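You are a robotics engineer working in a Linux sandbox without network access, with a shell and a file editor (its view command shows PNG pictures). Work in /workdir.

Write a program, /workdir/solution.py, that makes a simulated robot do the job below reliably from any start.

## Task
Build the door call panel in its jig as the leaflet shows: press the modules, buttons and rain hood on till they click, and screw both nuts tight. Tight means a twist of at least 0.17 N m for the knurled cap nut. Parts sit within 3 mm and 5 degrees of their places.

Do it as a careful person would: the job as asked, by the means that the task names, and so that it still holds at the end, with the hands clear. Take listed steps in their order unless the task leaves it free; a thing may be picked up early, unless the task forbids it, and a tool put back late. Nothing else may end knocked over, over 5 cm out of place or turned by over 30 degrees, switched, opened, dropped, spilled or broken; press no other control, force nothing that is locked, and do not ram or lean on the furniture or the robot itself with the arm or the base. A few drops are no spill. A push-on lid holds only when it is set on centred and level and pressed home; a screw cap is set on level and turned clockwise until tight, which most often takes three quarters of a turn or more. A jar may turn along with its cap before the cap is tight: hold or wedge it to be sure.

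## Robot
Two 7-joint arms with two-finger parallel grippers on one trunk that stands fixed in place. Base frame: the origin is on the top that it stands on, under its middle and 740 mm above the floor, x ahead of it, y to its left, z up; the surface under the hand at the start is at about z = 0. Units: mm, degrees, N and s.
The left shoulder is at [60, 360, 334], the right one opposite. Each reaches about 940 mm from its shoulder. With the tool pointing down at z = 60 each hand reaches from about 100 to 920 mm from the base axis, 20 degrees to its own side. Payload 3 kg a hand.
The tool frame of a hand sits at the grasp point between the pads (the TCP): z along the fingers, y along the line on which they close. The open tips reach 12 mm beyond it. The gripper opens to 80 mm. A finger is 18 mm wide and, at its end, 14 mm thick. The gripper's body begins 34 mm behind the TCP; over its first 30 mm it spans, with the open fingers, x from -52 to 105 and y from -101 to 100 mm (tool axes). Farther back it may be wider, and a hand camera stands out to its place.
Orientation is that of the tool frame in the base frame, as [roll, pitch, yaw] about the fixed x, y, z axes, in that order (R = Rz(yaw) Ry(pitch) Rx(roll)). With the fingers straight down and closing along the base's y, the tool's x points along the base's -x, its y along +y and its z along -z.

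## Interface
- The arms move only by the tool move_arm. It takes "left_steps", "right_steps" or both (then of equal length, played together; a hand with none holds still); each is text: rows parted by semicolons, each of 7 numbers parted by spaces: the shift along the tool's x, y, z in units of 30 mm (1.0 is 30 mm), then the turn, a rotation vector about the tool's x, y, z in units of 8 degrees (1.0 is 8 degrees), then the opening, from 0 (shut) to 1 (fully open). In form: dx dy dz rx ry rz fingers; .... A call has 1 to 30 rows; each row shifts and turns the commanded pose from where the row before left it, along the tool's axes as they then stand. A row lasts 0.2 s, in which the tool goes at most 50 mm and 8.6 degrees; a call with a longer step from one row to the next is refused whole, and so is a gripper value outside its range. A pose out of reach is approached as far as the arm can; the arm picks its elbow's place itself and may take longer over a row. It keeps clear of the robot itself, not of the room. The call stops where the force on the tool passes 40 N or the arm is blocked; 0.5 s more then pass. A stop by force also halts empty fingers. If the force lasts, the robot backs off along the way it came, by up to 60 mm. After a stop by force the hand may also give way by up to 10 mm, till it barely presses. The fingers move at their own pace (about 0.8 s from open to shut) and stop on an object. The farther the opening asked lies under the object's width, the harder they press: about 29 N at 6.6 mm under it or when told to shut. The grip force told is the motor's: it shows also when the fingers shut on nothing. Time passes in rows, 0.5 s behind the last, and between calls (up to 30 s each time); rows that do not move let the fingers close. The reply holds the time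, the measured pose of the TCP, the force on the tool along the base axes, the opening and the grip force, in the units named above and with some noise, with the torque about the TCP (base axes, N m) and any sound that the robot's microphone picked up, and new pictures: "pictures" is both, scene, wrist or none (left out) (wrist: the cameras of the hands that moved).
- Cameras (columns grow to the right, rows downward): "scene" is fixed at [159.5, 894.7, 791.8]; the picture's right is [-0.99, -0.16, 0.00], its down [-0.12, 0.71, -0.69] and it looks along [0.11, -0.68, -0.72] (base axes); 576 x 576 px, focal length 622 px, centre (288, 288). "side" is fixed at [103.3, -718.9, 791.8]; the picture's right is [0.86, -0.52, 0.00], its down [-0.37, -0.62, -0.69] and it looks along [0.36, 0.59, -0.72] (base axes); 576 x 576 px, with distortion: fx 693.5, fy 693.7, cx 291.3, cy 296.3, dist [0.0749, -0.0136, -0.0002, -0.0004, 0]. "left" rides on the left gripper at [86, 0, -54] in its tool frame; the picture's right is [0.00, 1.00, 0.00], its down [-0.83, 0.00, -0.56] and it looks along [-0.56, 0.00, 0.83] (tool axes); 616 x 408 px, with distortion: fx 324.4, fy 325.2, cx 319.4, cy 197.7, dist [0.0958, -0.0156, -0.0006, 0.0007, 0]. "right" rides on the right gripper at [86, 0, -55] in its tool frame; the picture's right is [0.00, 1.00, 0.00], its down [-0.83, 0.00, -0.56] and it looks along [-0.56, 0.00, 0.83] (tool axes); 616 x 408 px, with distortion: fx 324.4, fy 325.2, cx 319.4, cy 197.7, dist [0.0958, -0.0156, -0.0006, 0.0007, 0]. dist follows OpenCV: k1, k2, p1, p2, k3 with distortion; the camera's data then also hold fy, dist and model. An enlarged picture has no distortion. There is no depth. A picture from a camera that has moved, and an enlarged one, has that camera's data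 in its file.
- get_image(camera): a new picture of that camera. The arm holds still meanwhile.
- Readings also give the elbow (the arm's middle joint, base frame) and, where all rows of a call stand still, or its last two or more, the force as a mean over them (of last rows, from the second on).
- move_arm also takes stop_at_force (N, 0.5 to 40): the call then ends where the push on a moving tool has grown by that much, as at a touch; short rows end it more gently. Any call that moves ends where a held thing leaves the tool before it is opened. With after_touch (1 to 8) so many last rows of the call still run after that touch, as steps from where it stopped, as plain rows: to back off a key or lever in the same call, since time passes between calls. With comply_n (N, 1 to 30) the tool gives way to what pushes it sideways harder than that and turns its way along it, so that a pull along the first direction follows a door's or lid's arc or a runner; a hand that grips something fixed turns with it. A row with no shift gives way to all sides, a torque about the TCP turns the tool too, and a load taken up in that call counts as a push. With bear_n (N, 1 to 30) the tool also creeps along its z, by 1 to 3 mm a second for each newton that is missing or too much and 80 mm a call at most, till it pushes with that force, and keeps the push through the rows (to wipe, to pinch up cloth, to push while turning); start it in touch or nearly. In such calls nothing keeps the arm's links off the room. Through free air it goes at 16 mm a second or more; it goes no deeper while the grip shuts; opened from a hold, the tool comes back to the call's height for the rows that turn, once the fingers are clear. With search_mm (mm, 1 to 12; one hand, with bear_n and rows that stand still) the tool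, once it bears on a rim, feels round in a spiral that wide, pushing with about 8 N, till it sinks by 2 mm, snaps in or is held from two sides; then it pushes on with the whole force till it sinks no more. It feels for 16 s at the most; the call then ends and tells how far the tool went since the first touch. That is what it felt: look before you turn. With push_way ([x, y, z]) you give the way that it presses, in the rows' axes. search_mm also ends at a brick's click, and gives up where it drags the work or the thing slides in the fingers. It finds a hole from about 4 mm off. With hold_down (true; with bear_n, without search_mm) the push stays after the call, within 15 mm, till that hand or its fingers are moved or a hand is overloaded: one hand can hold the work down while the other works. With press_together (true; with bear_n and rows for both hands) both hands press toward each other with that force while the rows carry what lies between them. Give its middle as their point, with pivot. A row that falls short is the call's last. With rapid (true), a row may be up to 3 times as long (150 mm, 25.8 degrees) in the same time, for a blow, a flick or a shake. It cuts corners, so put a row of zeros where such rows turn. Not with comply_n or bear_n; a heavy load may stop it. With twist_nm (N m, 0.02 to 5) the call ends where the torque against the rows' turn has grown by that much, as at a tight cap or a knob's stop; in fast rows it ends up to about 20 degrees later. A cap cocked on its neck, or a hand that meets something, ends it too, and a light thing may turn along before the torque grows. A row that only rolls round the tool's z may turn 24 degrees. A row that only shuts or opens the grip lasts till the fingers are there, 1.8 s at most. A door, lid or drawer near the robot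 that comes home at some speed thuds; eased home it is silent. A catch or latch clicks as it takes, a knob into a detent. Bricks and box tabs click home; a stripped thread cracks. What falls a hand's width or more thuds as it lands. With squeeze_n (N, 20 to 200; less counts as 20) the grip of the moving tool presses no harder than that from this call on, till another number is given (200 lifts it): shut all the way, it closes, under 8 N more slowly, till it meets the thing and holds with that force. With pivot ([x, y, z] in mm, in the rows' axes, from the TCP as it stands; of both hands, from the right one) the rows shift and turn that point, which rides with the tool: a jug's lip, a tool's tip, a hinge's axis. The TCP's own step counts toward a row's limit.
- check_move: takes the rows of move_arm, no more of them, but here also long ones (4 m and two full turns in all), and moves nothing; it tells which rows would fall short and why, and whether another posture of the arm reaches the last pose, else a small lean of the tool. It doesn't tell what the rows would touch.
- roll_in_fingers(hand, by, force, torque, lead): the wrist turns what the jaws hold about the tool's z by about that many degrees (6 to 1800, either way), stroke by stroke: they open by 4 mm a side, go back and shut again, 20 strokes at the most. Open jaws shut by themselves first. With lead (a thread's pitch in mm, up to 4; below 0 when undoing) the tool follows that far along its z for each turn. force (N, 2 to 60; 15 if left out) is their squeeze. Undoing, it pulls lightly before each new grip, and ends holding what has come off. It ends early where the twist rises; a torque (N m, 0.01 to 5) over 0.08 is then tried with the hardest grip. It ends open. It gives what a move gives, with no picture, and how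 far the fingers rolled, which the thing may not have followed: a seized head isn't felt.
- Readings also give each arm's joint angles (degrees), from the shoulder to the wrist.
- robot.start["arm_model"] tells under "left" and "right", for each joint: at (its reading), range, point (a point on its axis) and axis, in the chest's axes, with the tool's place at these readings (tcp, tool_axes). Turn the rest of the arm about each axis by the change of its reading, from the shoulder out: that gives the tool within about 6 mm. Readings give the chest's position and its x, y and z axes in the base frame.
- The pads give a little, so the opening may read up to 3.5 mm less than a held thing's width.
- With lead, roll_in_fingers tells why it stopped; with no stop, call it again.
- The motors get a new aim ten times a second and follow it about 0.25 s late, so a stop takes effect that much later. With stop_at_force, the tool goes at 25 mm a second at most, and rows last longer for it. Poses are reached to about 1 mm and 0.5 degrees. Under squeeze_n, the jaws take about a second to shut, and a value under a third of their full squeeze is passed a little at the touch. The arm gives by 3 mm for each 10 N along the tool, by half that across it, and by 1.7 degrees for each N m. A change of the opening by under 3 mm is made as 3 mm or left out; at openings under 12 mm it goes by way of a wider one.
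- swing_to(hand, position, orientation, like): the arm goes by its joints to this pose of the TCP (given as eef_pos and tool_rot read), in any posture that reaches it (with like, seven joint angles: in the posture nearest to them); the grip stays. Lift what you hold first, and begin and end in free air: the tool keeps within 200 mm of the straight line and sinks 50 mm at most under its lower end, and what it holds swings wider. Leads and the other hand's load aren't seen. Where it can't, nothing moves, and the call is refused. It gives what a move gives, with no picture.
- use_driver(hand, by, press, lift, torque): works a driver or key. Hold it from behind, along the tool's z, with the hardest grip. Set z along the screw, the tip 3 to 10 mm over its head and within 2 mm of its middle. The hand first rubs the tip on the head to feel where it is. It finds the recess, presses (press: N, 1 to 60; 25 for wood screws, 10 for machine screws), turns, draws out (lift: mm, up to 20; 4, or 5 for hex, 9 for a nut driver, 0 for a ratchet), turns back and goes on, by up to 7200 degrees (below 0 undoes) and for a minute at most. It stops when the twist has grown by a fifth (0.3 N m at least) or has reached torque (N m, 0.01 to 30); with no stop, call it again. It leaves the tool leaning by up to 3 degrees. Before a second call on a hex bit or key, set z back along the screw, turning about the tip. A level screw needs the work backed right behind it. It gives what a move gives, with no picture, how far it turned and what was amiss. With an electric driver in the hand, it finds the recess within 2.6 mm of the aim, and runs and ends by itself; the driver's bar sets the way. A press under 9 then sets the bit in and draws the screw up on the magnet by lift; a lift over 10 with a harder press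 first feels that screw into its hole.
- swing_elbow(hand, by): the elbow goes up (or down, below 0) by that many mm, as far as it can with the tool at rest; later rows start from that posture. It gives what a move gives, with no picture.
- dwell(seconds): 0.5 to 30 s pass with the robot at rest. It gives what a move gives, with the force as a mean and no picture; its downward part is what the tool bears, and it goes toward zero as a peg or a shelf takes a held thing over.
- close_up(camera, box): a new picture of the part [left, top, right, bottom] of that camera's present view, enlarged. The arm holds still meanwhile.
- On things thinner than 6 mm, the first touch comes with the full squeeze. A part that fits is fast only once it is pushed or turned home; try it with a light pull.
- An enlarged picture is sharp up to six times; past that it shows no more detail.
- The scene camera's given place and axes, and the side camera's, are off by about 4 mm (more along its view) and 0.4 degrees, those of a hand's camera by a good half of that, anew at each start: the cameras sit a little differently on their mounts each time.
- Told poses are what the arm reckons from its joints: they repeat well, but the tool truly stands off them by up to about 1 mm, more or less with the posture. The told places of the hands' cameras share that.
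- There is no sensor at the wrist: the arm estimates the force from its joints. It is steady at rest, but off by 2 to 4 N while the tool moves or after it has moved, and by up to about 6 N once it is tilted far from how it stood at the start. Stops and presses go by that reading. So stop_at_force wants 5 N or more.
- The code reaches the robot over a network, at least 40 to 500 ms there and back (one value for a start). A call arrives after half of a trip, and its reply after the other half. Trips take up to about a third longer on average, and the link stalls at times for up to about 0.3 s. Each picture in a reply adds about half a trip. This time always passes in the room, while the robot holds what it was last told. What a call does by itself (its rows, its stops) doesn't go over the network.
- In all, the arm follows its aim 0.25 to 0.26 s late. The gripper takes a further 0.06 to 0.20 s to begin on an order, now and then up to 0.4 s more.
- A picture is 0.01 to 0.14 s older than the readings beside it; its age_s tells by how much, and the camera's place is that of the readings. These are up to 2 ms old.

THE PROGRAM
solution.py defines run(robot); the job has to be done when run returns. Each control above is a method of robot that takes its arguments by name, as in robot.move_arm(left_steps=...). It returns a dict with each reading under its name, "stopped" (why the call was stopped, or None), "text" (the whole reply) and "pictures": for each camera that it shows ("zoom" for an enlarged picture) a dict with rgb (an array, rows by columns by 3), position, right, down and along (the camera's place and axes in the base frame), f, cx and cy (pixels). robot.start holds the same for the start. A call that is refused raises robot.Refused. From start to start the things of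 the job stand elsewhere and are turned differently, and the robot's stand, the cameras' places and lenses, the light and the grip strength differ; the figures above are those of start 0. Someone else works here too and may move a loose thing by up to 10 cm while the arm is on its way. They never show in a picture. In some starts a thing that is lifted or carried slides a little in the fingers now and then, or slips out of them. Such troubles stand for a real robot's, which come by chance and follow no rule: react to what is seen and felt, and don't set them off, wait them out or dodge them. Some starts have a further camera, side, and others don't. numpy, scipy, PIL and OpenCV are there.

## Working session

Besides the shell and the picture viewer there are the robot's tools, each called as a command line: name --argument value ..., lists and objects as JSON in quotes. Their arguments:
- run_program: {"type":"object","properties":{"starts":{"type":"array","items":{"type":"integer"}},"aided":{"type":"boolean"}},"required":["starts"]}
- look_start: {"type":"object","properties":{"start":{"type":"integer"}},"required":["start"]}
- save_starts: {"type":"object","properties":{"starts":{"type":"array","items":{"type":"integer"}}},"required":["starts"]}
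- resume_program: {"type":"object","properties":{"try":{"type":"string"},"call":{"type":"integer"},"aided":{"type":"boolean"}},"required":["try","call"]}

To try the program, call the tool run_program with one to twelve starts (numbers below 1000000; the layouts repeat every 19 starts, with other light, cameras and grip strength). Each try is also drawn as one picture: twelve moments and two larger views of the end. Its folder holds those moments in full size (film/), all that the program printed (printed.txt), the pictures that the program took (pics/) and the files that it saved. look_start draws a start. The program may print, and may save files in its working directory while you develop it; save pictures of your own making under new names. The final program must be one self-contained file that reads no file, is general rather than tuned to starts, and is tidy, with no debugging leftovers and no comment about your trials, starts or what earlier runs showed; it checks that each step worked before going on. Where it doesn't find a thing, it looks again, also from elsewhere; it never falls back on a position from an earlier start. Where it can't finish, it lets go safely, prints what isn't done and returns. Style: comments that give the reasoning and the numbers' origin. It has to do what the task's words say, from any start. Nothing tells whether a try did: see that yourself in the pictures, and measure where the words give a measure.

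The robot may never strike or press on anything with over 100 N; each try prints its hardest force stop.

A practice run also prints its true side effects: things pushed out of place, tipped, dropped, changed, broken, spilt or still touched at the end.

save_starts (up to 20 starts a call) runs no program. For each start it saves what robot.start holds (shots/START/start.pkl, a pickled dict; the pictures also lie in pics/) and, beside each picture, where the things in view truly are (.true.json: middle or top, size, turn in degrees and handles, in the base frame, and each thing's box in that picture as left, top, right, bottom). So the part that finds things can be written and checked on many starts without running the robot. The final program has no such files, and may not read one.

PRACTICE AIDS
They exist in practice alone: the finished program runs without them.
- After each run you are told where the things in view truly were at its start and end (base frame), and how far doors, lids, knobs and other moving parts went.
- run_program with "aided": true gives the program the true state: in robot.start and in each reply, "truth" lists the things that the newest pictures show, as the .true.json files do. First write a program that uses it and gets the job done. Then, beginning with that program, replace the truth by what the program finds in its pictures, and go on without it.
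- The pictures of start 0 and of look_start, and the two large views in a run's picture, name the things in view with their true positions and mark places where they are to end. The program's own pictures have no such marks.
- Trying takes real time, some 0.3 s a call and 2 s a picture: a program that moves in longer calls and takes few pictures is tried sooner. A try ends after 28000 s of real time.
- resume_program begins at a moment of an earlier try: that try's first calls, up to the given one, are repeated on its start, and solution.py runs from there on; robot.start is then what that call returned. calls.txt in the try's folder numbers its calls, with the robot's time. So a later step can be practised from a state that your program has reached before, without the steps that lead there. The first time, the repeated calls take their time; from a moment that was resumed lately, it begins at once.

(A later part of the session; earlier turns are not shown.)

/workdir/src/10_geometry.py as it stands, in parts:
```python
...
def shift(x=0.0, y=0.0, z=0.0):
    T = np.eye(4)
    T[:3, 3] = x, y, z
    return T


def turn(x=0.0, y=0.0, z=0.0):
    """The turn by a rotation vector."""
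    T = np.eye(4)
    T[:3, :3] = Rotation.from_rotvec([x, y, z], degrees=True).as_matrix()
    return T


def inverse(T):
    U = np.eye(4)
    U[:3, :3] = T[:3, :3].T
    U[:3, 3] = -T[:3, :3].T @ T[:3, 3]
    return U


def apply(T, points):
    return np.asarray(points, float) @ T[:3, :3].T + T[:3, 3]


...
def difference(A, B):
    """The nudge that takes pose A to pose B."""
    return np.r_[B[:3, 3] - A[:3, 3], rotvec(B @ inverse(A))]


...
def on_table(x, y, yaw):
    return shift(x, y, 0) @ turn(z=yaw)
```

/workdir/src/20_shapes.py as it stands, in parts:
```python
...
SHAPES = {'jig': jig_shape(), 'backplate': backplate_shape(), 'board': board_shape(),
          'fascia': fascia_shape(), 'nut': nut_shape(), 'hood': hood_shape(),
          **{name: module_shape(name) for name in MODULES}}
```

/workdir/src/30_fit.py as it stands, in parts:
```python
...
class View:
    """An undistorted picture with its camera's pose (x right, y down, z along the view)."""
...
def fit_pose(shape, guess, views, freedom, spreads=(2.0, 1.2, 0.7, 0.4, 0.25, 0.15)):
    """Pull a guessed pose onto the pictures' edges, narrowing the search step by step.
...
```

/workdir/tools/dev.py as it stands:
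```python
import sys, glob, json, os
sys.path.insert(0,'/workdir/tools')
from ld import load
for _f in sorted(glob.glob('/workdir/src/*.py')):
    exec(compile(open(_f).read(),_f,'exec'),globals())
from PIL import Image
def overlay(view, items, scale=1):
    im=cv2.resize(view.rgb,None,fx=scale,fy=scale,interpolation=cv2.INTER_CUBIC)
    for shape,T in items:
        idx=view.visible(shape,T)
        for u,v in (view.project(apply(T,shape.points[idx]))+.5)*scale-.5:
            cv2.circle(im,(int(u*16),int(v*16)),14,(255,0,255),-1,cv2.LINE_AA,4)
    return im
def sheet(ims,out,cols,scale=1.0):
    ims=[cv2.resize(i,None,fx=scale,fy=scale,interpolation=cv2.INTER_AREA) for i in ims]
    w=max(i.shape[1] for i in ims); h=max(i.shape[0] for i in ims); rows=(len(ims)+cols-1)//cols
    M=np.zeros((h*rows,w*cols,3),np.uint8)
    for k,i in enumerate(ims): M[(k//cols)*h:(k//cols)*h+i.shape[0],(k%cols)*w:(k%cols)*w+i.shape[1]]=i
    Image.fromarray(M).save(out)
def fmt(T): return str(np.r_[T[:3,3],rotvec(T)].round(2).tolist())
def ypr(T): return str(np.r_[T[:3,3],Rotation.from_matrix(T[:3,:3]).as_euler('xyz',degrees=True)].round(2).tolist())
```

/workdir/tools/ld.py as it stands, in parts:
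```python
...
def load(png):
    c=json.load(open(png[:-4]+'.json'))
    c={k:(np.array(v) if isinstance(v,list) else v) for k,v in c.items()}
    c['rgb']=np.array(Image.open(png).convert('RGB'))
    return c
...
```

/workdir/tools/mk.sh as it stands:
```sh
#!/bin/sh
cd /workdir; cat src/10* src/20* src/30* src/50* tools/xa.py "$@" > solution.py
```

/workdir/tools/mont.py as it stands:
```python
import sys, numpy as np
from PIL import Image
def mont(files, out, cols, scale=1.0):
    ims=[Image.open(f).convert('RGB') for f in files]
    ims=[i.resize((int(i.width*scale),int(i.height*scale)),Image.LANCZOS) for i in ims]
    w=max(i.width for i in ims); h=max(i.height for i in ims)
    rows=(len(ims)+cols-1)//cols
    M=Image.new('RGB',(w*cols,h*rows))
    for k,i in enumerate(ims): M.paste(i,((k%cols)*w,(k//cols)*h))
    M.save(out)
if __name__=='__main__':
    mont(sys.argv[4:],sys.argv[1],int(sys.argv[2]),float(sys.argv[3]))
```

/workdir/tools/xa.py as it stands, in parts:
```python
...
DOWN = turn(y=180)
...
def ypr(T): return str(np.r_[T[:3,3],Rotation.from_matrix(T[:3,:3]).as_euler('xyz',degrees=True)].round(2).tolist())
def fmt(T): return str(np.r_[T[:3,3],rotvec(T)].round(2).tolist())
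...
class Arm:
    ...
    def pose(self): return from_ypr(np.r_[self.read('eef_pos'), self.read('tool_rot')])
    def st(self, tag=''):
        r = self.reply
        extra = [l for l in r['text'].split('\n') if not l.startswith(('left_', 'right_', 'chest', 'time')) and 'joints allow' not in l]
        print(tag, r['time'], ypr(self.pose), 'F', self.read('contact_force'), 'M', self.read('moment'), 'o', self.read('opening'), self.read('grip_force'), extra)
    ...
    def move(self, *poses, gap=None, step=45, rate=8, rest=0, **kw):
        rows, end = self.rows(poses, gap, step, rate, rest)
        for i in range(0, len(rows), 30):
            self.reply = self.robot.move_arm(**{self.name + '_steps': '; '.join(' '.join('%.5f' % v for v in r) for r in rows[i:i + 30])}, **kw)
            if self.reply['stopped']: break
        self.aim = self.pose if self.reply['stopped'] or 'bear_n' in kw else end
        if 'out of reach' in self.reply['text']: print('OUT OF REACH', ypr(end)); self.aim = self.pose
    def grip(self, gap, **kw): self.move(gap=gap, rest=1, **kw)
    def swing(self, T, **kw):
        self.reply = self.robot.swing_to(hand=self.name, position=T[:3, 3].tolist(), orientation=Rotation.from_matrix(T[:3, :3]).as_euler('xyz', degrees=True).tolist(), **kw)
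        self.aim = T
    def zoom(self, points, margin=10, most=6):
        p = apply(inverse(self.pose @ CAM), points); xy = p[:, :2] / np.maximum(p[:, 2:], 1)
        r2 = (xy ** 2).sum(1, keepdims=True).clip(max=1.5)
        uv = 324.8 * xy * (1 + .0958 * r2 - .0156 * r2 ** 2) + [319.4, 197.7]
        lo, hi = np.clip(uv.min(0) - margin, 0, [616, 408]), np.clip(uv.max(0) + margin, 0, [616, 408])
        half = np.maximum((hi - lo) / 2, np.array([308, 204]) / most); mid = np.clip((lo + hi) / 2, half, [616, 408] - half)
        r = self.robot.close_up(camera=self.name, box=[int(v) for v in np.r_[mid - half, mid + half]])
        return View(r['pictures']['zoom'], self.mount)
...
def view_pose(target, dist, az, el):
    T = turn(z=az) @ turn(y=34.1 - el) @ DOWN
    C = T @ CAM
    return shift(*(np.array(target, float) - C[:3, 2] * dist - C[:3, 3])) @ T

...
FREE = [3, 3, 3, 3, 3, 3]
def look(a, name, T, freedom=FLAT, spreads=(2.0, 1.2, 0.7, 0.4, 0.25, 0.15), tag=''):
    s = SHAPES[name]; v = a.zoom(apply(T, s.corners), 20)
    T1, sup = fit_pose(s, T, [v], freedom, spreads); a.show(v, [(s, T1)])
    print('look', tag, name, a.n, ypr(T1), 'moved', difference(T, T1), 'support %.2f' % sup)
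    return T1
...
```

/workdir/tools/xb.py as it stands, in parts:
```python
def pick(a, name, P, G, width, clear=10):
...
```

View /workdir/view/a.png

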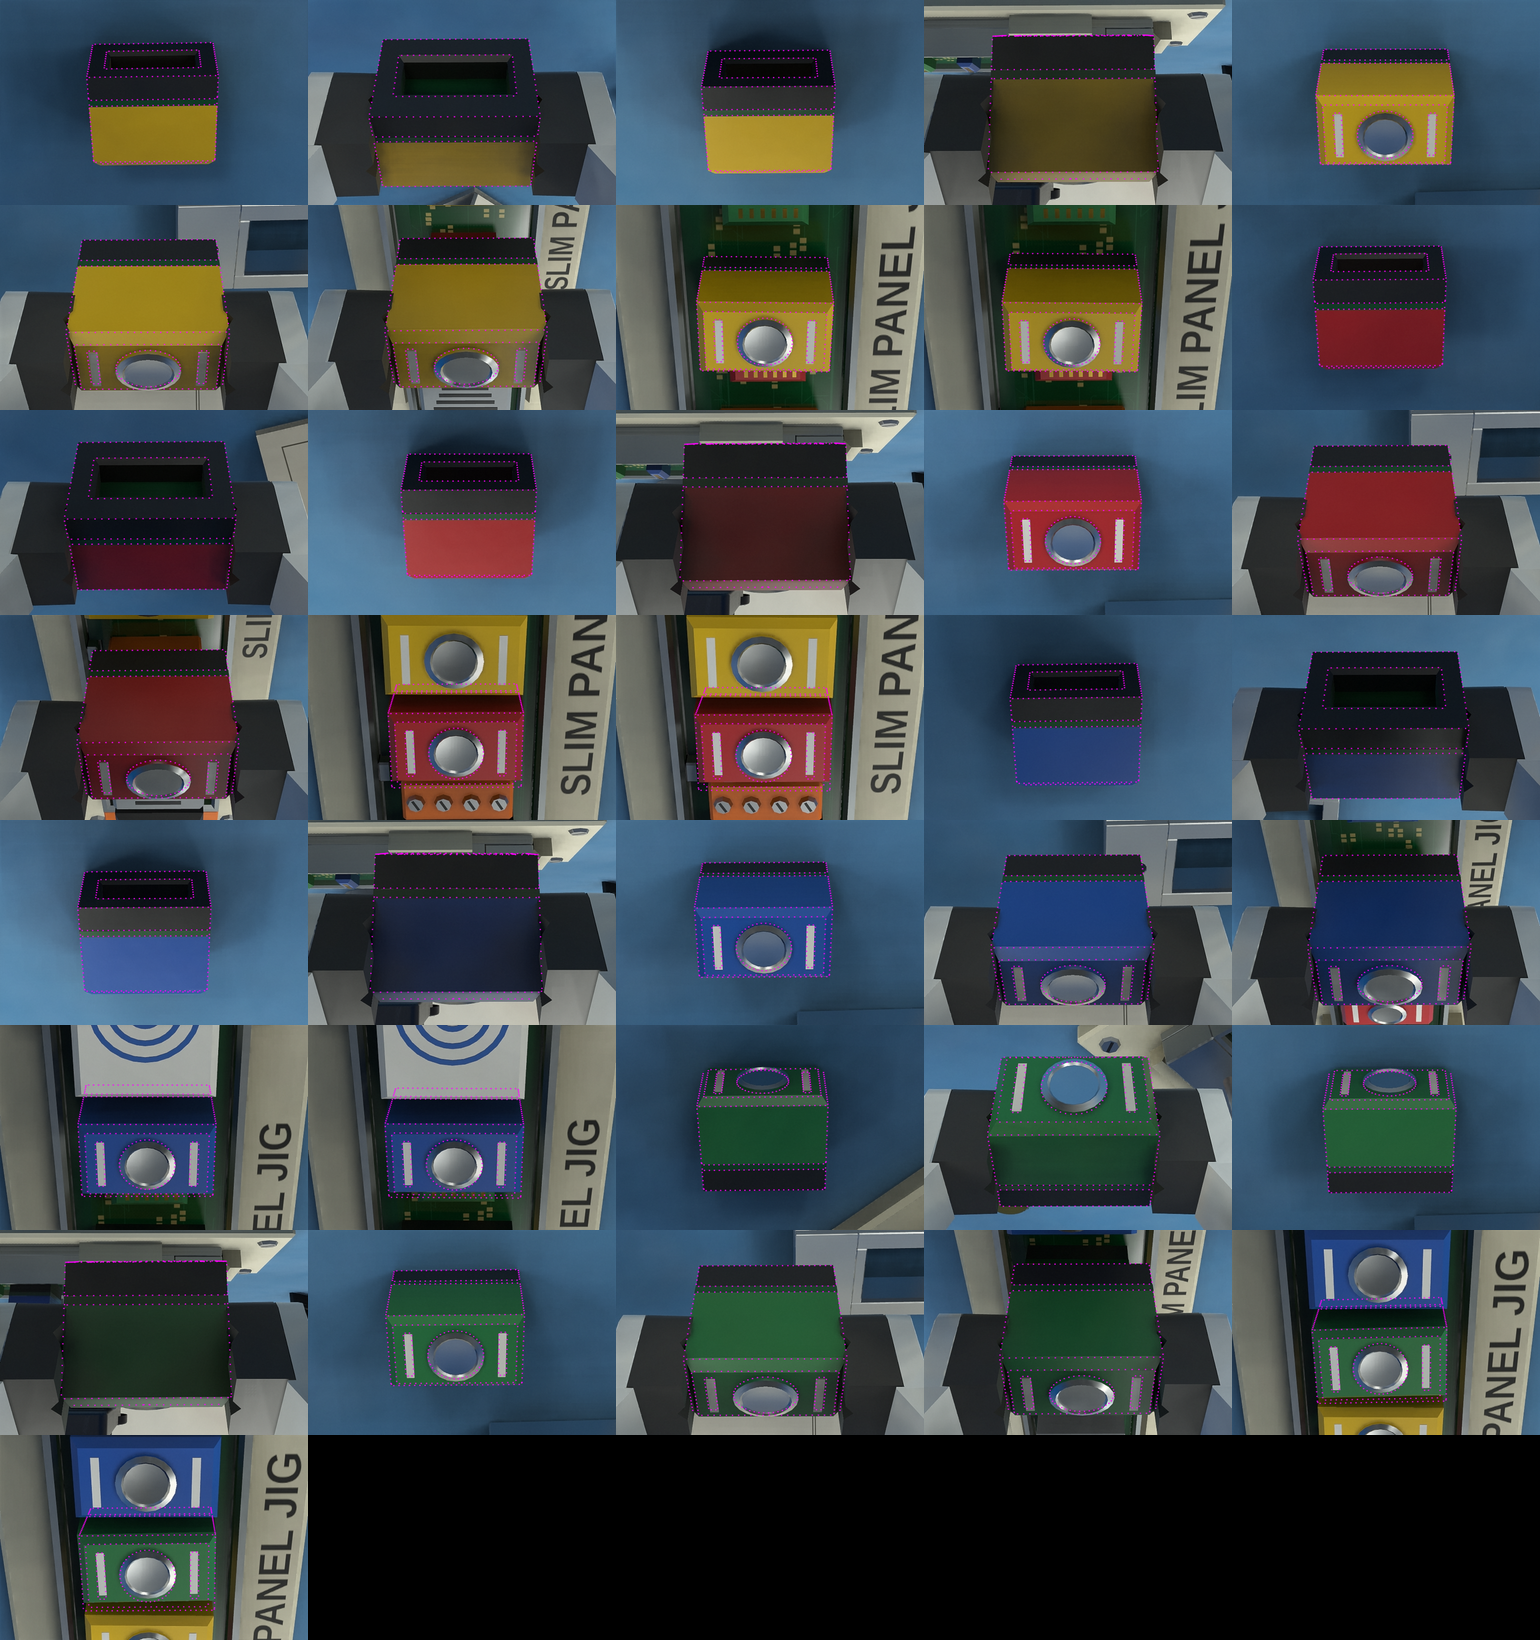

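```bash
cd /workdir && tail -3 runs/011_start18/calls.txt; sed -i "s/extra = \[l for l in r\['text'\].split('\\\\n') if not l.startswith(('left_', 'right_', 'chest', 'time'))/extra = [l[:150] for l in r['text'].split('\\\\n') if not l.startswith(('left_', 'right_', 'chest', 'time', 'stops so'))/" tools/xa.py; grep -n "extra =" tools/xa.py
cat > tools/x3.py <<'E'

def run(robot):
    L, R = Arm(robot, 'left'), Arm(robot, 'right')
    R.mount = shift(1.64, -1.56, 1.42) @ turn(.1, -.26, .09)
    D = shift(0, 0, 21) @ on_table(255.2, 49.0, -89.9)
    R.grip(80)
    def shot(p, az, el, d, r):
        try: R.swing(view_pose(p, d, az, el))
        except robot.Refused as e: print(e); return
        return R.zoom(np.array(p) + r * np.array(list(itertools.product((-1, 1), repeat=3))), 0)
    for az, el in ((90, 62), (130, 62), (180, 55), (40, 60)):
        shot(apply(D, [135, 0, 0]), az, el, 210, 25)
    for az, el in ((90, 62), (30, 62), (-20, 20)):
        shot([278, -227, 8], az, el, 200, 10)
    shot([455, -40, 10], 80, 62, 210, 25)
    G = pick(R, 'fascia', on_table(455, 89, -89), shift(0, 0, 18) @ turn(z=180) @ DOWN, 48)
    F = D @ shift(0, 0, 6)
    R.move(shift(0, 0, 70) @ F @ G); R.move(shift(0, 0, 35) @ F @ G, step=10); R.st('hover')
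    H = look(R, 'fascia', R.pose @ inverse(G), FREE, tag='held'); G = inverse(H) @ R.pose
    R.move(shift(0, 0, 30) @ F @ G, step=5)
    R.move(shift(0, 0, -3) @ F @ G, step=2, stop_at_force=8); R.st('down')
    print('part vs place', difference(F, R.pose @ inverse(G)))
    R.grip(60); R.st('open')
    R.move(shift(0, 0, 120) @ R.aim, step=20)
    F = look(R, 'fascia', F, FREE, tag='placed')
    for x in (130, -130):
        v = shot(apply(D, [x, 0, 20]), 90, 50, 210, 30)
        print(ypr(fit_pose(SHAPES['fascia'], F, [v], FREE)[0]))
E
tools/mk.sh tools/xb.py tools/x3.py
```

```text
300 448.6 s move_arm
301 450.1 s move_arm
302 450.4 s close_up
19:        extra = [l[:150] for l in r['text'].split('\n') if not l.startswith(('left_', 'right_', 'chest', 'time', 'stops so')) and 'joints allow' not in l]
```

resume_program --try "011_start18" --call 301 --aided true

```text
start 18: the program ran to its end; ended at 510 s after 36 calls; force stops 1, the hardest at 145 N; side effects: none; picture: runs/012_start18/film.png
truly, at the start (base frame, mm): panel backplate middle [345.0, 41.0, 21.0], turned -96.0 degrees; long bus board middle [322.0, 329.0, 9.0], turned -51.0 degrees; panel fascia middle [456.0, 91.0, 10.0], turned -89.0 degrees; camera module middle [460.0, -260.0, 13.0], turned 108.0 degrees; speaker module middle [363.0, -207.0, 13.0], turned 60.0 degrees; red flat button middle [487.0, -194.0, 9.0], turned -22.0 degrees; yellow flat button middle [432.0, -330.0, 9.0], turned 47.0 degrees; green flat button middle [173.0, -79.0, 9.0], turned 138.0 degrees; blue flat button middle [431.0, -190.0, 9.0], turned 97.0 degrees; reader module middle [489.0, -110.0, 13.0], turned 141.0 degrees; knurled cap nut middle [279.0, -226.0, 7.0], turned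 -1.0 degrees; knurled cap nut middle [359.0, -431.0, 7.0], turned 85.0 degrees; rain hood middle [70.0, -211.0, 17.0], turned 42.0 degrees; leaflet middle [666.0, 24.0, 133.0], turned -93.0 degrees; sealed screw tub middle [696.0, -450.0, 32.0], turned -86.0 degrees
truly, at the end (base frame, mm): panel backplate middle [256.0, 49.0, 31.0], turned -90.0 degrees; long bus board middle [255.0, 49.0, 29.0], turned -90.0 degrees; panel fascia middle [257.0, 51.0, 46.0], turned -90.0 degrees; camera module middle [255.0, 147.0, 35.0], turned 90.0 degrees; speaker module middle [255.0, 109.0, 35.0], turned 90.0 degrees; red flat button middle [255.0, 57.0, 35.0], turned 90.0 degrees; knurled cap nut middle [359.0, -431.0, 7.0], turned 85.0 degrees; rain hood middle [70.0, -211.0, 17.0], turned 42.0 degrees; leaflet middle [666.0, 24.0, 133.0], turned -93.0 degrees
it found no way there; nothing moved
look  fascia 1 [454.89, 88.76, 0.85, 0.0, 0.2, -88.62] moved [-0.11 -0.24  0.85  0.2   0.    0.38] support 0.88
at grasp 486.4 [454.1, 88.6, 18.7, 180.0, 0.3, -88.5] F [0.1, -0.8, -1.5] M [0.18, -0.17, 0.18] o 68.0 0.0 []
shut 488.0 [454.1, 88.6, 18.9, 180.0, 0.3, -88.5] F [-0.4, -1.0, -1.3] M [0.22, -0.18, 0.19] o 47.8 38.1 []
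lifted 489.5 [454.2, 88.4, 99.2, 180.0, 0.2, -88.5] F [0.8, -0.6, -3.7] M [0.07, -0.02, -0.02] o 47.8 38.2 []
look held fascia 2 [453.51, 88.55, 80.92, -0.3, 0.14, -88.7] moved [-1.48  0.02 -0.23  0.03  0.31 -0.08] support 0.71
hover 493.3 [255.9, 49.1, 80.4, -179.8, 0.1, -89.6] F [0.4, -1.0, -2.5] M [0.17, -0.05, 0.15] o 47.8 37.6 []
look held fascia 3 [255.32, 49.3, 62.1, 0.1, 0.31, -89.78] moved [ 0.04  0.06 -0.02  0.27 -0.2   0.03] support 0.75
down 498.1 [255.9, 49.3, 54.8, -179.9, 0.0, -89.7] F [1.0, -1.1, -2.1] M [0.4, 0.02, 0.1] o 47.8 37.8 ["stopped in row 13 (right hand): the force on the tool changed by as much as was asked; the commanded pose now lies on the row's line, as far along as "]
part vs place [0.09 0.47 9.5  0.21 0.   0.02]
open 499.2 [255.9, 49.3, 54.7, -179.8, 0.0, -89.7] F [1.0, -1.1, -2.0] M [0.25, 0.03, 0.1] o 59.8 0.1 []
look placed fascia 4 [255.74, 46.56, 36.34, 0.82, -3.96, -89.89] moved [ 0.54 -2.44  9.34 -3.96 -0.83  0.03] support 0.54
[255.05, 51.73, 34.56, 1.63, -2.64, -89.13]
[254.74, 41.44, 41.92, 0.46, -4.17, -90.51]
```

```bash
cd /workdir && python tools/mont.py view/a.png 3 0.85 runs/012_start18/pics/*zoom.png; ls runs/012_start18/pics
```

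```text
351_zoom.json
351_zoom.png
353_zoom.json
353_zoom.png
355_zoom.json
355_zoom.png
357_zoom.json
357_zoom.png
359_zoom.json
359_zoom.png
362_zoom.json
362_zoom.png
365_zoom.json
365_zoom.png
368_zoom.json
368_zoom.png
373_zoom.json
373_zoom.png
376_zoom.json
376_zoom.png
381_zoom.json
381_zoom.png
384_zoom.json
384_zoom.png
386_zoom.json
386_zoom.png
```

View /workdir/view/a.png

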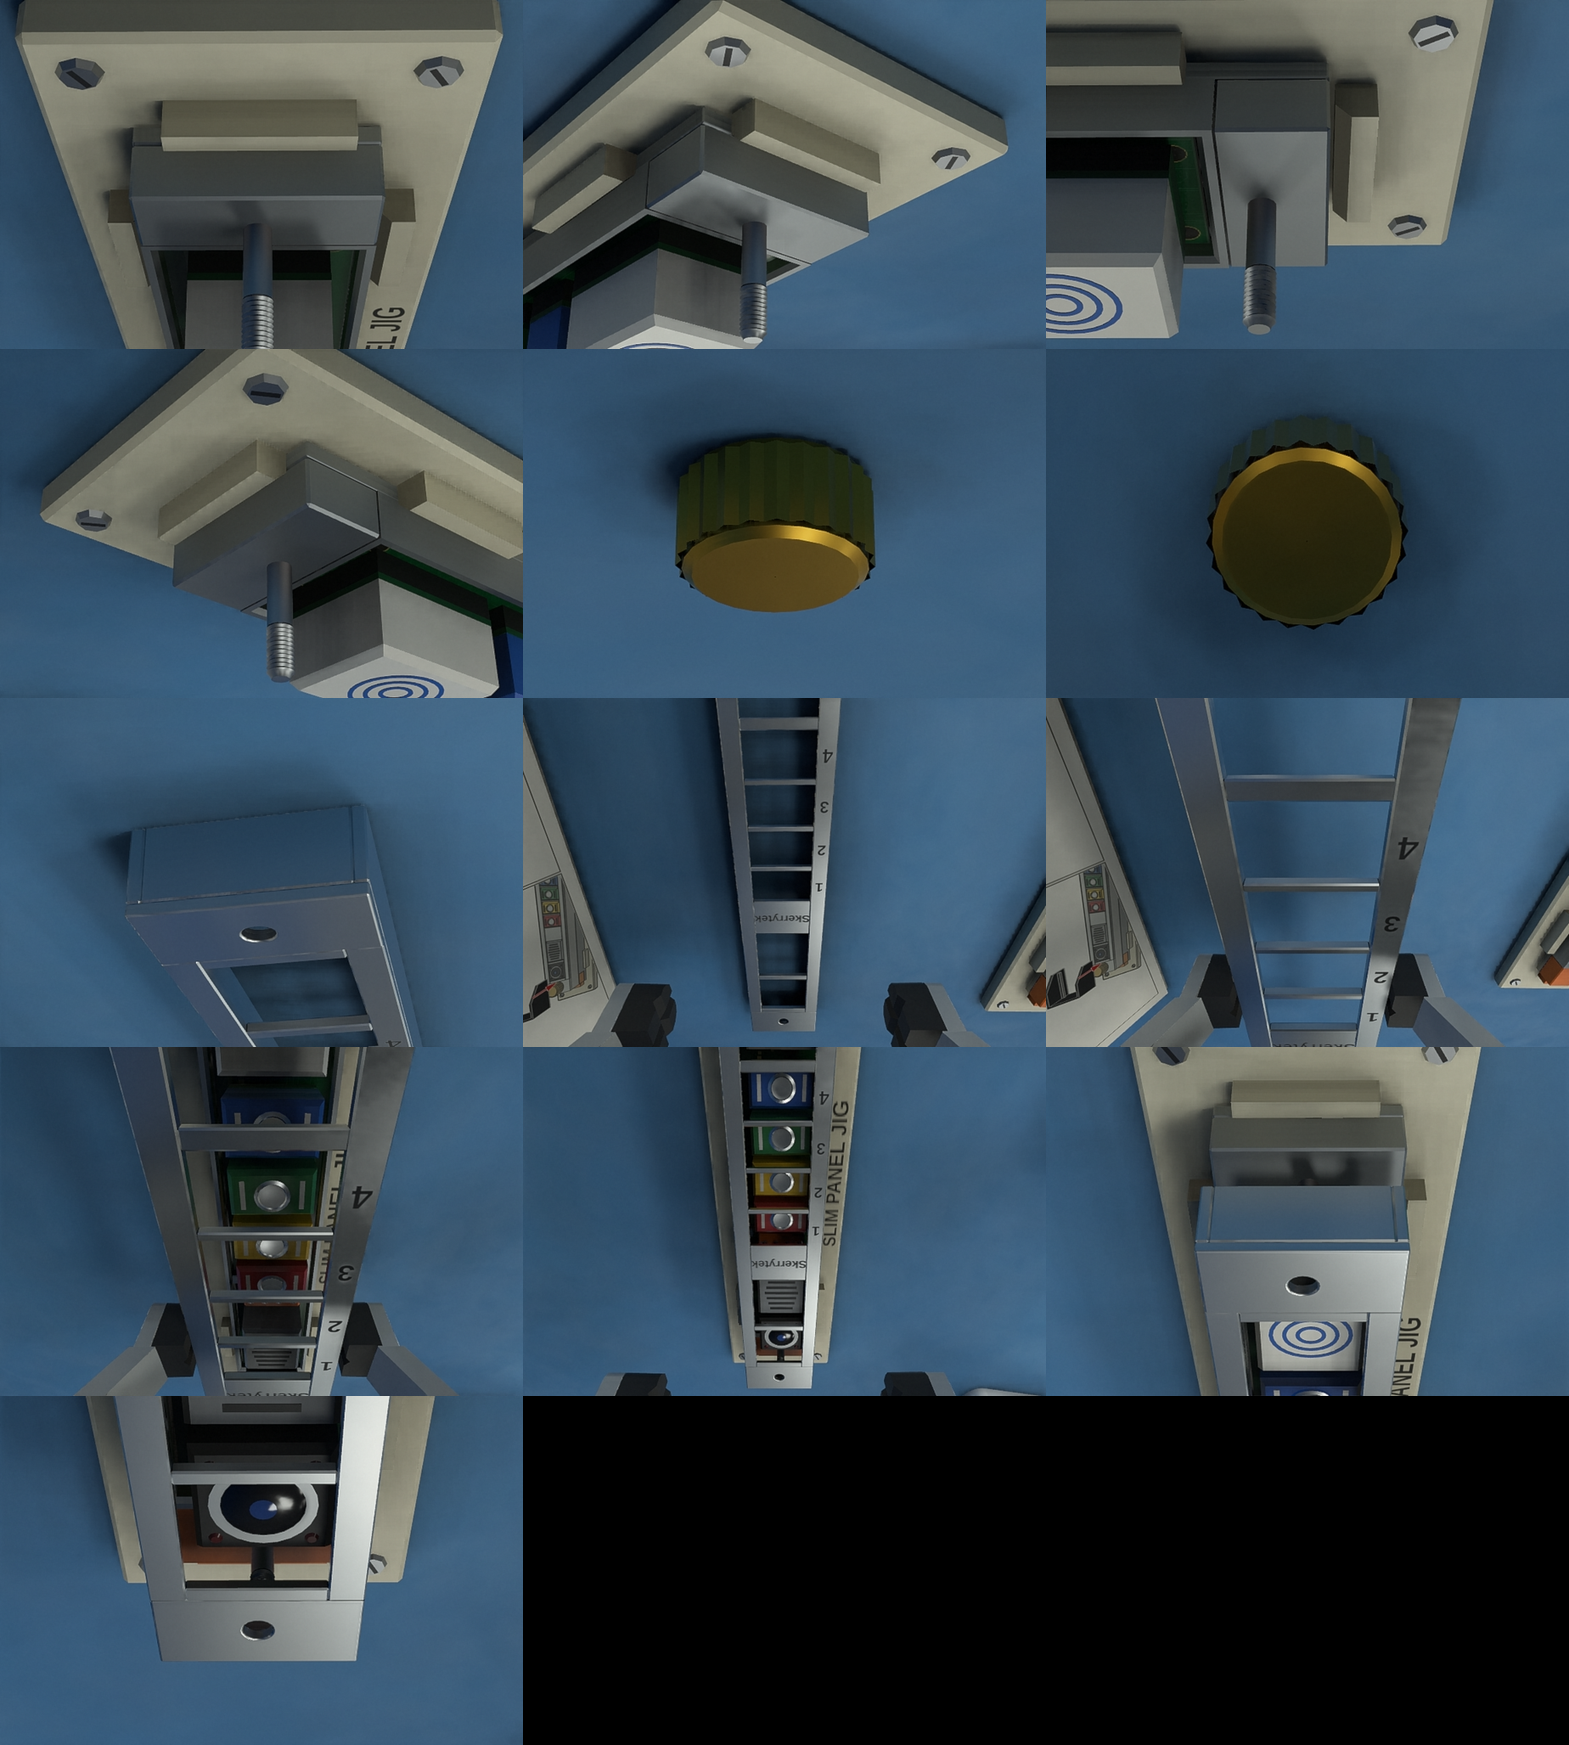

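```bash
cd /workdir && cat > tools/b4.py <<'E'
from bundle import *
np.set_printoptions(precision=2, suppress=True, linewidth=170)
P=[load('/workdir/runs/012_start18/pics/%d_zoom.png'%i) for i in (351,353,355,357)]
m=shift(1.64,-1.56,1.42)@turn(.1,-.26,.09)
J=shift(0,0,1.4)@on_table(254.7,48.1,-89.9); B=shift(0,0,11.4)@on_table(255.2,49,-89.9)
V=[View(p,m) for p in P]
for v in V: v.blockers=[(SHAPES['backplate'],B)]
J,s=fit_pose(SHAPES['jig'],J,V,[3,3,3,.1,.1,.3]); print(ypr(J),s)
for v in V: v.blockers=[(SHAPES['jig'],J)]
B,s=fit_pose(SHAPES['backplate'],B,V,[3,3,3,.3,.3,.3]); print(ypr(B),s)
ims=[]
for v in V:
    v.blockers=[(SHAPES['backplate'],B),(SHAPES['jig'],J)]
    ims.append(overlay(v,[(SHAPES['jig'],J),(SHAPES['backplate'],B)],1.5))
sheet(ims,'/workdir/view/a.png',2)
E
python tools/b4.py
```

```text
[254.98, 49.28, 2.2, 0.14, -0.07, -89.96] 0.47006812079394744
[255.48, 49.47, 12.08, 0.31, -0.02, -89.92] 0.3807569966026676
```

View /workdir/view/a.png

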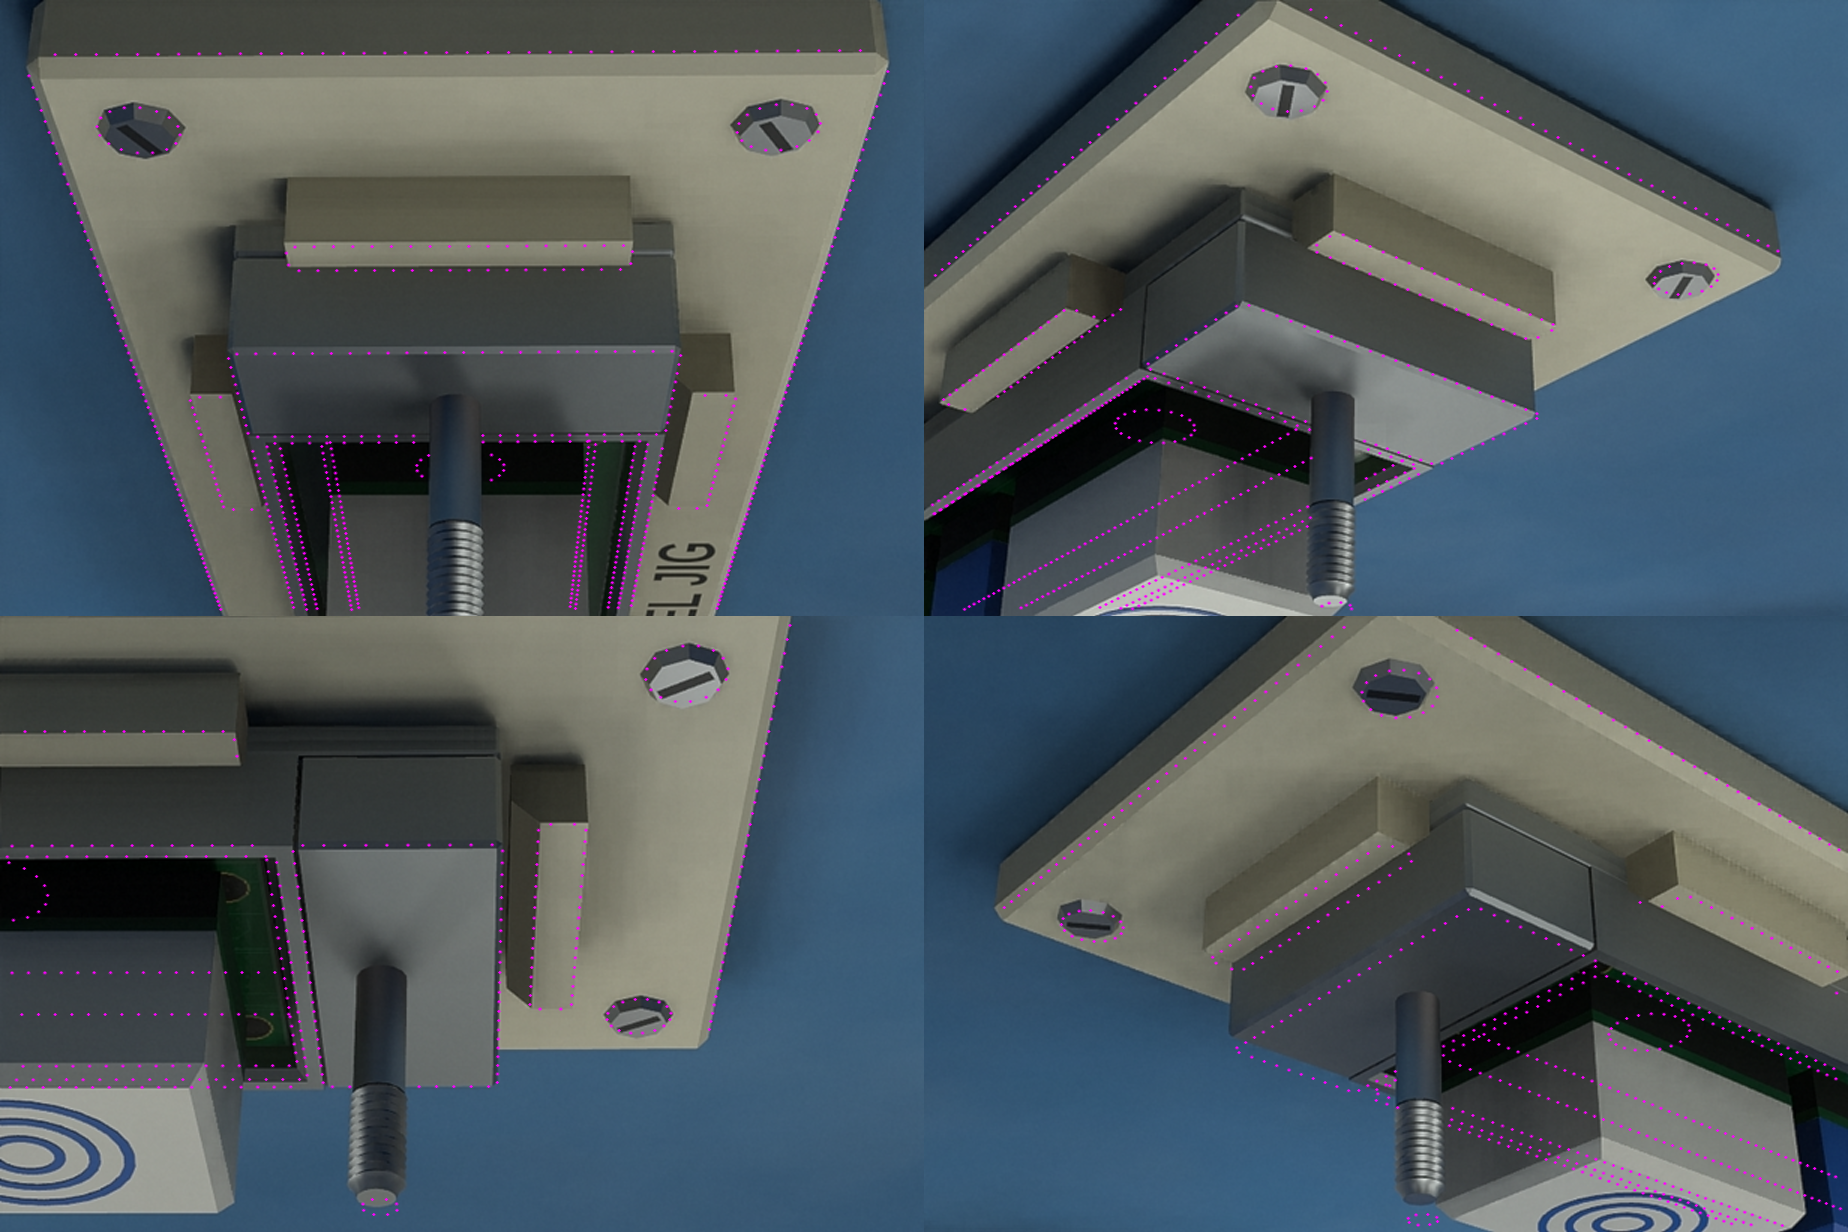

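```bash
cd /workdir && cat > tools/b5.py <<'E'
from bundle import *
np.set_printoptions(precision=2, suppress=True, linewidth=170)
P=[load('/workdir/runs/012_start18/pics/%d_zoom.png'%i) for i in (351,353,355,357)]
m=shift(1.64,-1.56,1.42)@turn(.1,-.26,.09)
J0=shift(0,0,2)@on_table(255,49,-89.9)
ims=[]; Js=[]
def px(v,T,u,w,axis,val):
    u=(u+.5)/1.5-.5; w=(w+.5)/1.5-.5
    d=inverse(T)[:3,:3]@v.pose[:3,:3]@np.r_[(np.array([u,w])-v.centre)/v.f,1]; e=apply(inverse(T),v.eye)
    return e+d*(val-e[axis])/d[axis]
V=[View(p,m) for p in P]
for v in V:
    v.blockers=[(SHAPES['backplate'],J0@shift(0,0,10))]
    J,s=fit_pose(SHAPES['jig'],J0,[v],[3,3,3,.2,.2,.3]); print('jig',ypr(J),s)
    v.blockers=[(SHAPES['jig'],J),(SHAPES['reader'],J@shift(92.5,0,20.6)),(SHAPES['board'],J@shift(0,0,19))]
    B,s=fit_pose(SHAPES['backplate'],J@shift(0,0,10),[v],[1,1,3,.1,.1,.2]); print('  back rel',fmt(inverse(J)@B),s)
    Js.append(J)
v,J=V[0],Js[0]
print('stop foot/top',px(v,J,458,177,0,150.8),px(v,J,458,243,0,150.8))
print('plate foot, seam, top',px(v,J,255,222,0,142),px(v,J,255,257,0,142),px(v,J,255,347,0,142))
print('stud foot',px(v,J,455,395,0,132.5),px(v,J,455,520,0,132.5))
v,J=V[2],Js[2]
print('side foot seam top',[px(v,J,400,w-616,1,24) for w in (727,756,848)])
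print('side stop',[px(v,J,150,w-616,1,32.8) for w in (675,733)])
print('stud',[px(v,J,u,w-616,1,y) for u,w,y in ((382,964,3),(380,1085,3),(377,1197,0))])
print('reader',[px(v,J,u,w-616,1,15) for u,w in ((150,917),(150,931),(150,1064))])
v,J=V[1],Js[1]
print('jig foot',[px(v,J,u-924,w,0,170.5) for u,w in ((1600,117),(1600,160))])
E
python tools/b5.py
```

```text
jig [255.01, 49.89, 2.15, 0.01, 0.01, -89.94] 0.6254981978617957
  back rel [0.05, 0.49, 9.88, 0.01, -0.01, 0.03] 0.8876966780825385
jig [252.93, 52.32, 0.11, 0.01, -0.02, -89.87] 0.7524796618630739
  back rel [0.84, 0.71, 10.49, -0.04, -0.0, -0.01] 0.7084782212529356
jig [253.95, 49.13, 1.88, 0.03, 0.07, -89.87] 0.811141344047482
  back rel [-0.44, 0.48, 10.01, 0.01, -0.01, -0.02] 0.754530269290299
jig [256.91, 50.27, -0.72, 0.01, -0.02, -89.84] 0.7237119283262127
  back rel [-0.03, -0.42, 9.93, 0.02, -0.03, 0.04] 0.7156729328540916
stop foot/top [150.8   -0.01   8.47] [150.8   -0.04  16.57]
plate foot, seam, top [142.    22.44   8.65] [142.    22.19  13.1 ] [142.    21.59  24.13]
stud foot [132.5    0.47  25.22] [132.5    0.4   40.01]
side foot seam top [array([131.1 ,  24.  ,   8.77]), array([131.17,  24.  ,  12.77]), array([131.39,  24.  ,  24.88])]
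side stop [array([106.01,  32.8 ,   9.39]), array([106.75,  32.8 ,  17.16])]
stud [array([128.73,   3.  ,  24.75]), array([128.88,   3.  ,  40.11]), array([128.73,   0.  ,  51.67])]
reader [array([105.13,  15.  ,  26.86]), array([105.3 ,  15.  ,  28.64]), array([106.82,  15.  ,  44.66])]
jig foot [array([170.5 ,  -8.23,  -0.51]), array([170.5 ,  -7.66,   6.13])]
```

```bash
cd /workdir && tail -22 runs/012_start18/calls.txt | tr '\n' ';'; cat >> tools/xb.py <<'E'

def shot(R, p, az, el, d, r):
    try: R.swing(view_pose(p, d, az, el))
    except R.robot.Refused as e: print(e); return
    return R.zoom(np.array(p) + r * np.array(list(itertools.product((-1, 1), repeat=3))), 0)
def truth(robot, *names):
    for t in robot.get_image(camera='scene')['truth']:
        if any(n in t['name'] for n in names): print({k: v for k, v in t.items() if k != 'box'})
E
cat > tools/x4.py <<'E'

def run(robot):
    L, R = Arm(robot, 'left'), Arm(robot, 'right')
    R.mount = shift(1.64, -1.56, 1.42) @ turn(.1, -.26, .09)
    D = shift(0, 0, 21) @ on_table(255.2, 49.0, -89.9)
    R.grip(80)
    truth(robot, 'fascia', 'backplate', 'board', 'camera')
    for x in (129.5, -129.5):
        shot(R, apply(D, [x, 0, 35]), 90, 0, 190, 10)
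        shot(R, apply(D, [x, 0, 25]), 90, 25, 190, 20)
    shot(R, apply(D, [129, 0, 25]), 180, 66, 210, 25)
E
tools/mk.sh tools/xb.py tools/x4.py
```

```text
315 479.8 s swing_to;316 480.0 s close_up;317 482.4 s swing_to;318 483.5 s move_arm;319 483.7 s close_up;320 485.1 s move_arm;321 486.4 s move_arm;322 488.0 s move_arm;323 489.5 s move_arm;324 489.8 s close_up;325 491.8 s move_arm;326 493.3 s move_arm;327 493.5 s close_up;328 494.7 s move_arm;329 498.1 s move_arm;330 499.2 s move_arm;331 501.4 s move_arm;332 501.6 s close_up;333 505.7 s swing_to;334 505.9 s close_up;335 509.5 s swing_to;336 509.8 s close_up;
```

resume_program --try "012_start18" --call 331 --aided true

```text
start 18: the program ran to its end; ended at 514 s after 11 calls; force stops 0; side effects: none; picture: runs/013_start18/film.png
truly, at the start (base frame, mm): panel backplate middle [345.0, 41.0, 21.0], turned -96.0 degrees; long bus board middle [322.0, 329.0, 9.0], turned -51.0 degrees; panel fascia middle [456.0, 91.0, 10.0], turned -89.0 degrees; camera module middle [460.0, -260.0, 13.0], turned 108.0 degrees; speaker module middle [363.0, -207.0, 13.0], turned 60.0 degrees; red flat button middle [487.0, -194.0, 9.0], turned -22.0 degrees; yellow flat button middle [432.0, -330.0, 9.0], turned 47.0 degrees; green flat button middle [173.0, -79.0, 9.0], turned 138.0 degrees; blue flat button middle [431.0, -190.0, 9.0], turned 97.0 degrees; reader module middle [489.0, -110.0, 13.0], turned 141.0 degrees; knurled cap nut middle [279.0, -226.0, 7.0], turned -1.0 degrees; knurled cap nut middle [359.0, -431.0, 7.0], turned 85.0 degrees; rain hood middle [70.0, -211.0, 17.0], turned 42.0 degrees; leaflet middle [666.0, 24.0, 133.0], turned -93.0 degrees; sealed screw tub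 middle [696.0, -450.0, 32.0], turned -86.0 degrees
truly, at the end (base frame, mm): panel backplate middle [256.0, 49.0, 31.0], turned -90.0 degrees; long bus board middle [255.0, 49.0, 29.0], turned -90.0 degrees; panel fascia middle [257.0, 52.0, 46.0], turned -90.0 degrees; camera module middle [255.0, 147.0, 35.0], turned 90.0 degrees; speaker module middle [255.0, 109.0, 35.0], turned 90.0 degrees; red flat button middle [255.0, 57.0, 35.0], turned 90.0 degrees; yellow flat button middle [255.0, 35.0, 35.0], turned 89.0 degrees; green flat button middle [255.0, 13.0, 35.0], turned 91.0 degrees; blue flat button middle [255.0, -9.0, 35.0], turned 90.0 degrees; reader module middle [255.0, -44.0, 35.0], turned -91.0 degrees; knurled cap nut middle [279.0, -226.0, 7.0], turned -1.0 degrees; knurled cap nut middle [359.0, -431.0, 7.0], turned 85.0 degrees; rain hood middle [70.0, -211.0, 17.0], turned 42.0 degrees; leaflet middle [666.0, 24.0, 133.0], turned -93.0 degrees
{'name': 'panel backplate', 'centre': [256.0, 49.0, 31.0], 'size': [284.0, 48.0, 43.0], 'yaw': -90.0, 'tilt': 0, 'foot_top_z': [10.0, 53.0]}
{'name': 'long bus board', 'centre': [255.0, 49.0, 29.0], 'size': [235.0, 41.0, 18.0], 'yaw': -90.0, 'tilt': 0, 'foot_top_z': [20.0, 38.0]}
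{'name': 'panel fascia', 'centre': [257.0, 52.0, 46.0], 'size': [284.0, 48.0, 20.0], 'yaw': -90.0, 'tilt': 0, 'foot_top_z': [36.0, 56.0]}
{'name': 'camera module', 'centre': [255.0, 147.0, 35.0], 'size': [30.0, 30.0, 26.0], 'yaw': 90.0, 'tilt': 0, 'foot_top_z': [22.0, 48.0]}
it found no way there; nothing moved
```

```bash
cd /workdir && python tools/mont.py view/a.png 3 0.9 runs/013_start18/pics/*zoom.png
```

```text
(no output)
```

View /workdir/view/a.png

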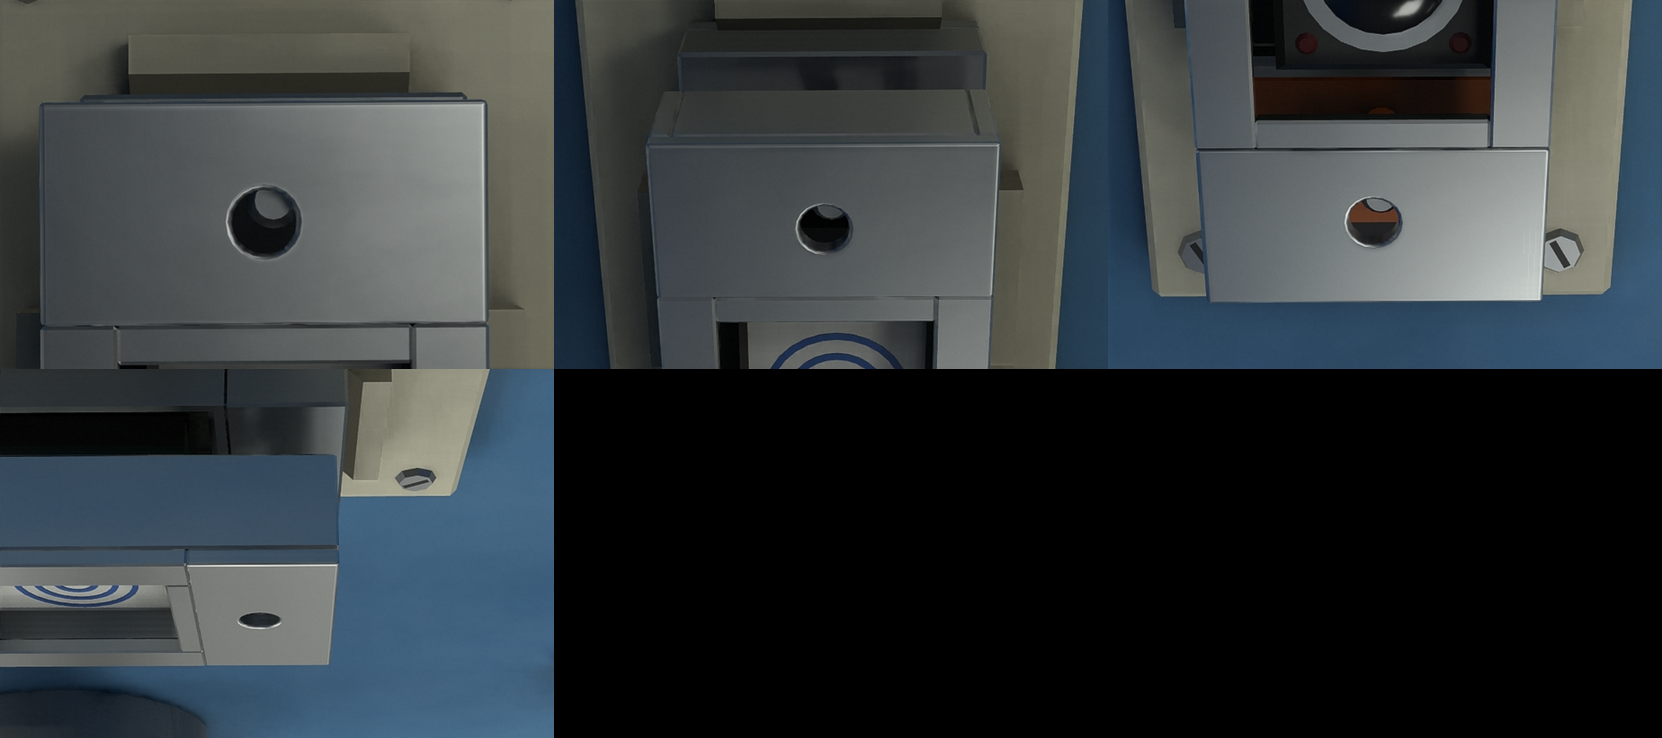

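```bash
cd /workdir && cat > tools/x5.py <<'E'

def run(robot):
    L, R = Arm(robot, 'left'), Arm(robot, 'right')
    R.gap = 0
    R.mount = shift(1.64, -1.56, 1.42) @ turn(.1, -.26, .09)
    D = shift(0, 0, 21) @ on_table(255.2, 49.0, -89.9)
    truth(robot, 'fascia', 'backplate')
    R.move(rest=4, bear_n=8, search_mm=4); R.st('search'); print(R.reply['text'][-500:])
    truth(robot, 'fascia', 'backplate')
    R.grip(60); R.st('open')
    R.move(shift(0, 0, 120) @ R.aim, step=20)
    truth(robot, 'fascia', 'backplate')
    for az, el in ((90, 62), (130, 62), (180, 55), (90, 0)):
        shot(R, apply(D, [130, 0, 20]), az, el, 210, 25)
    G = pick(R, 'nut', on_table(278, -227, -90), shift(0, 0, 15) @ turn(z=180) @ DOWN, 24)
    print(fmt(G))
E
tools/mk.sh tools/xb.py tools/x5.py
```

```text
(no output)
```

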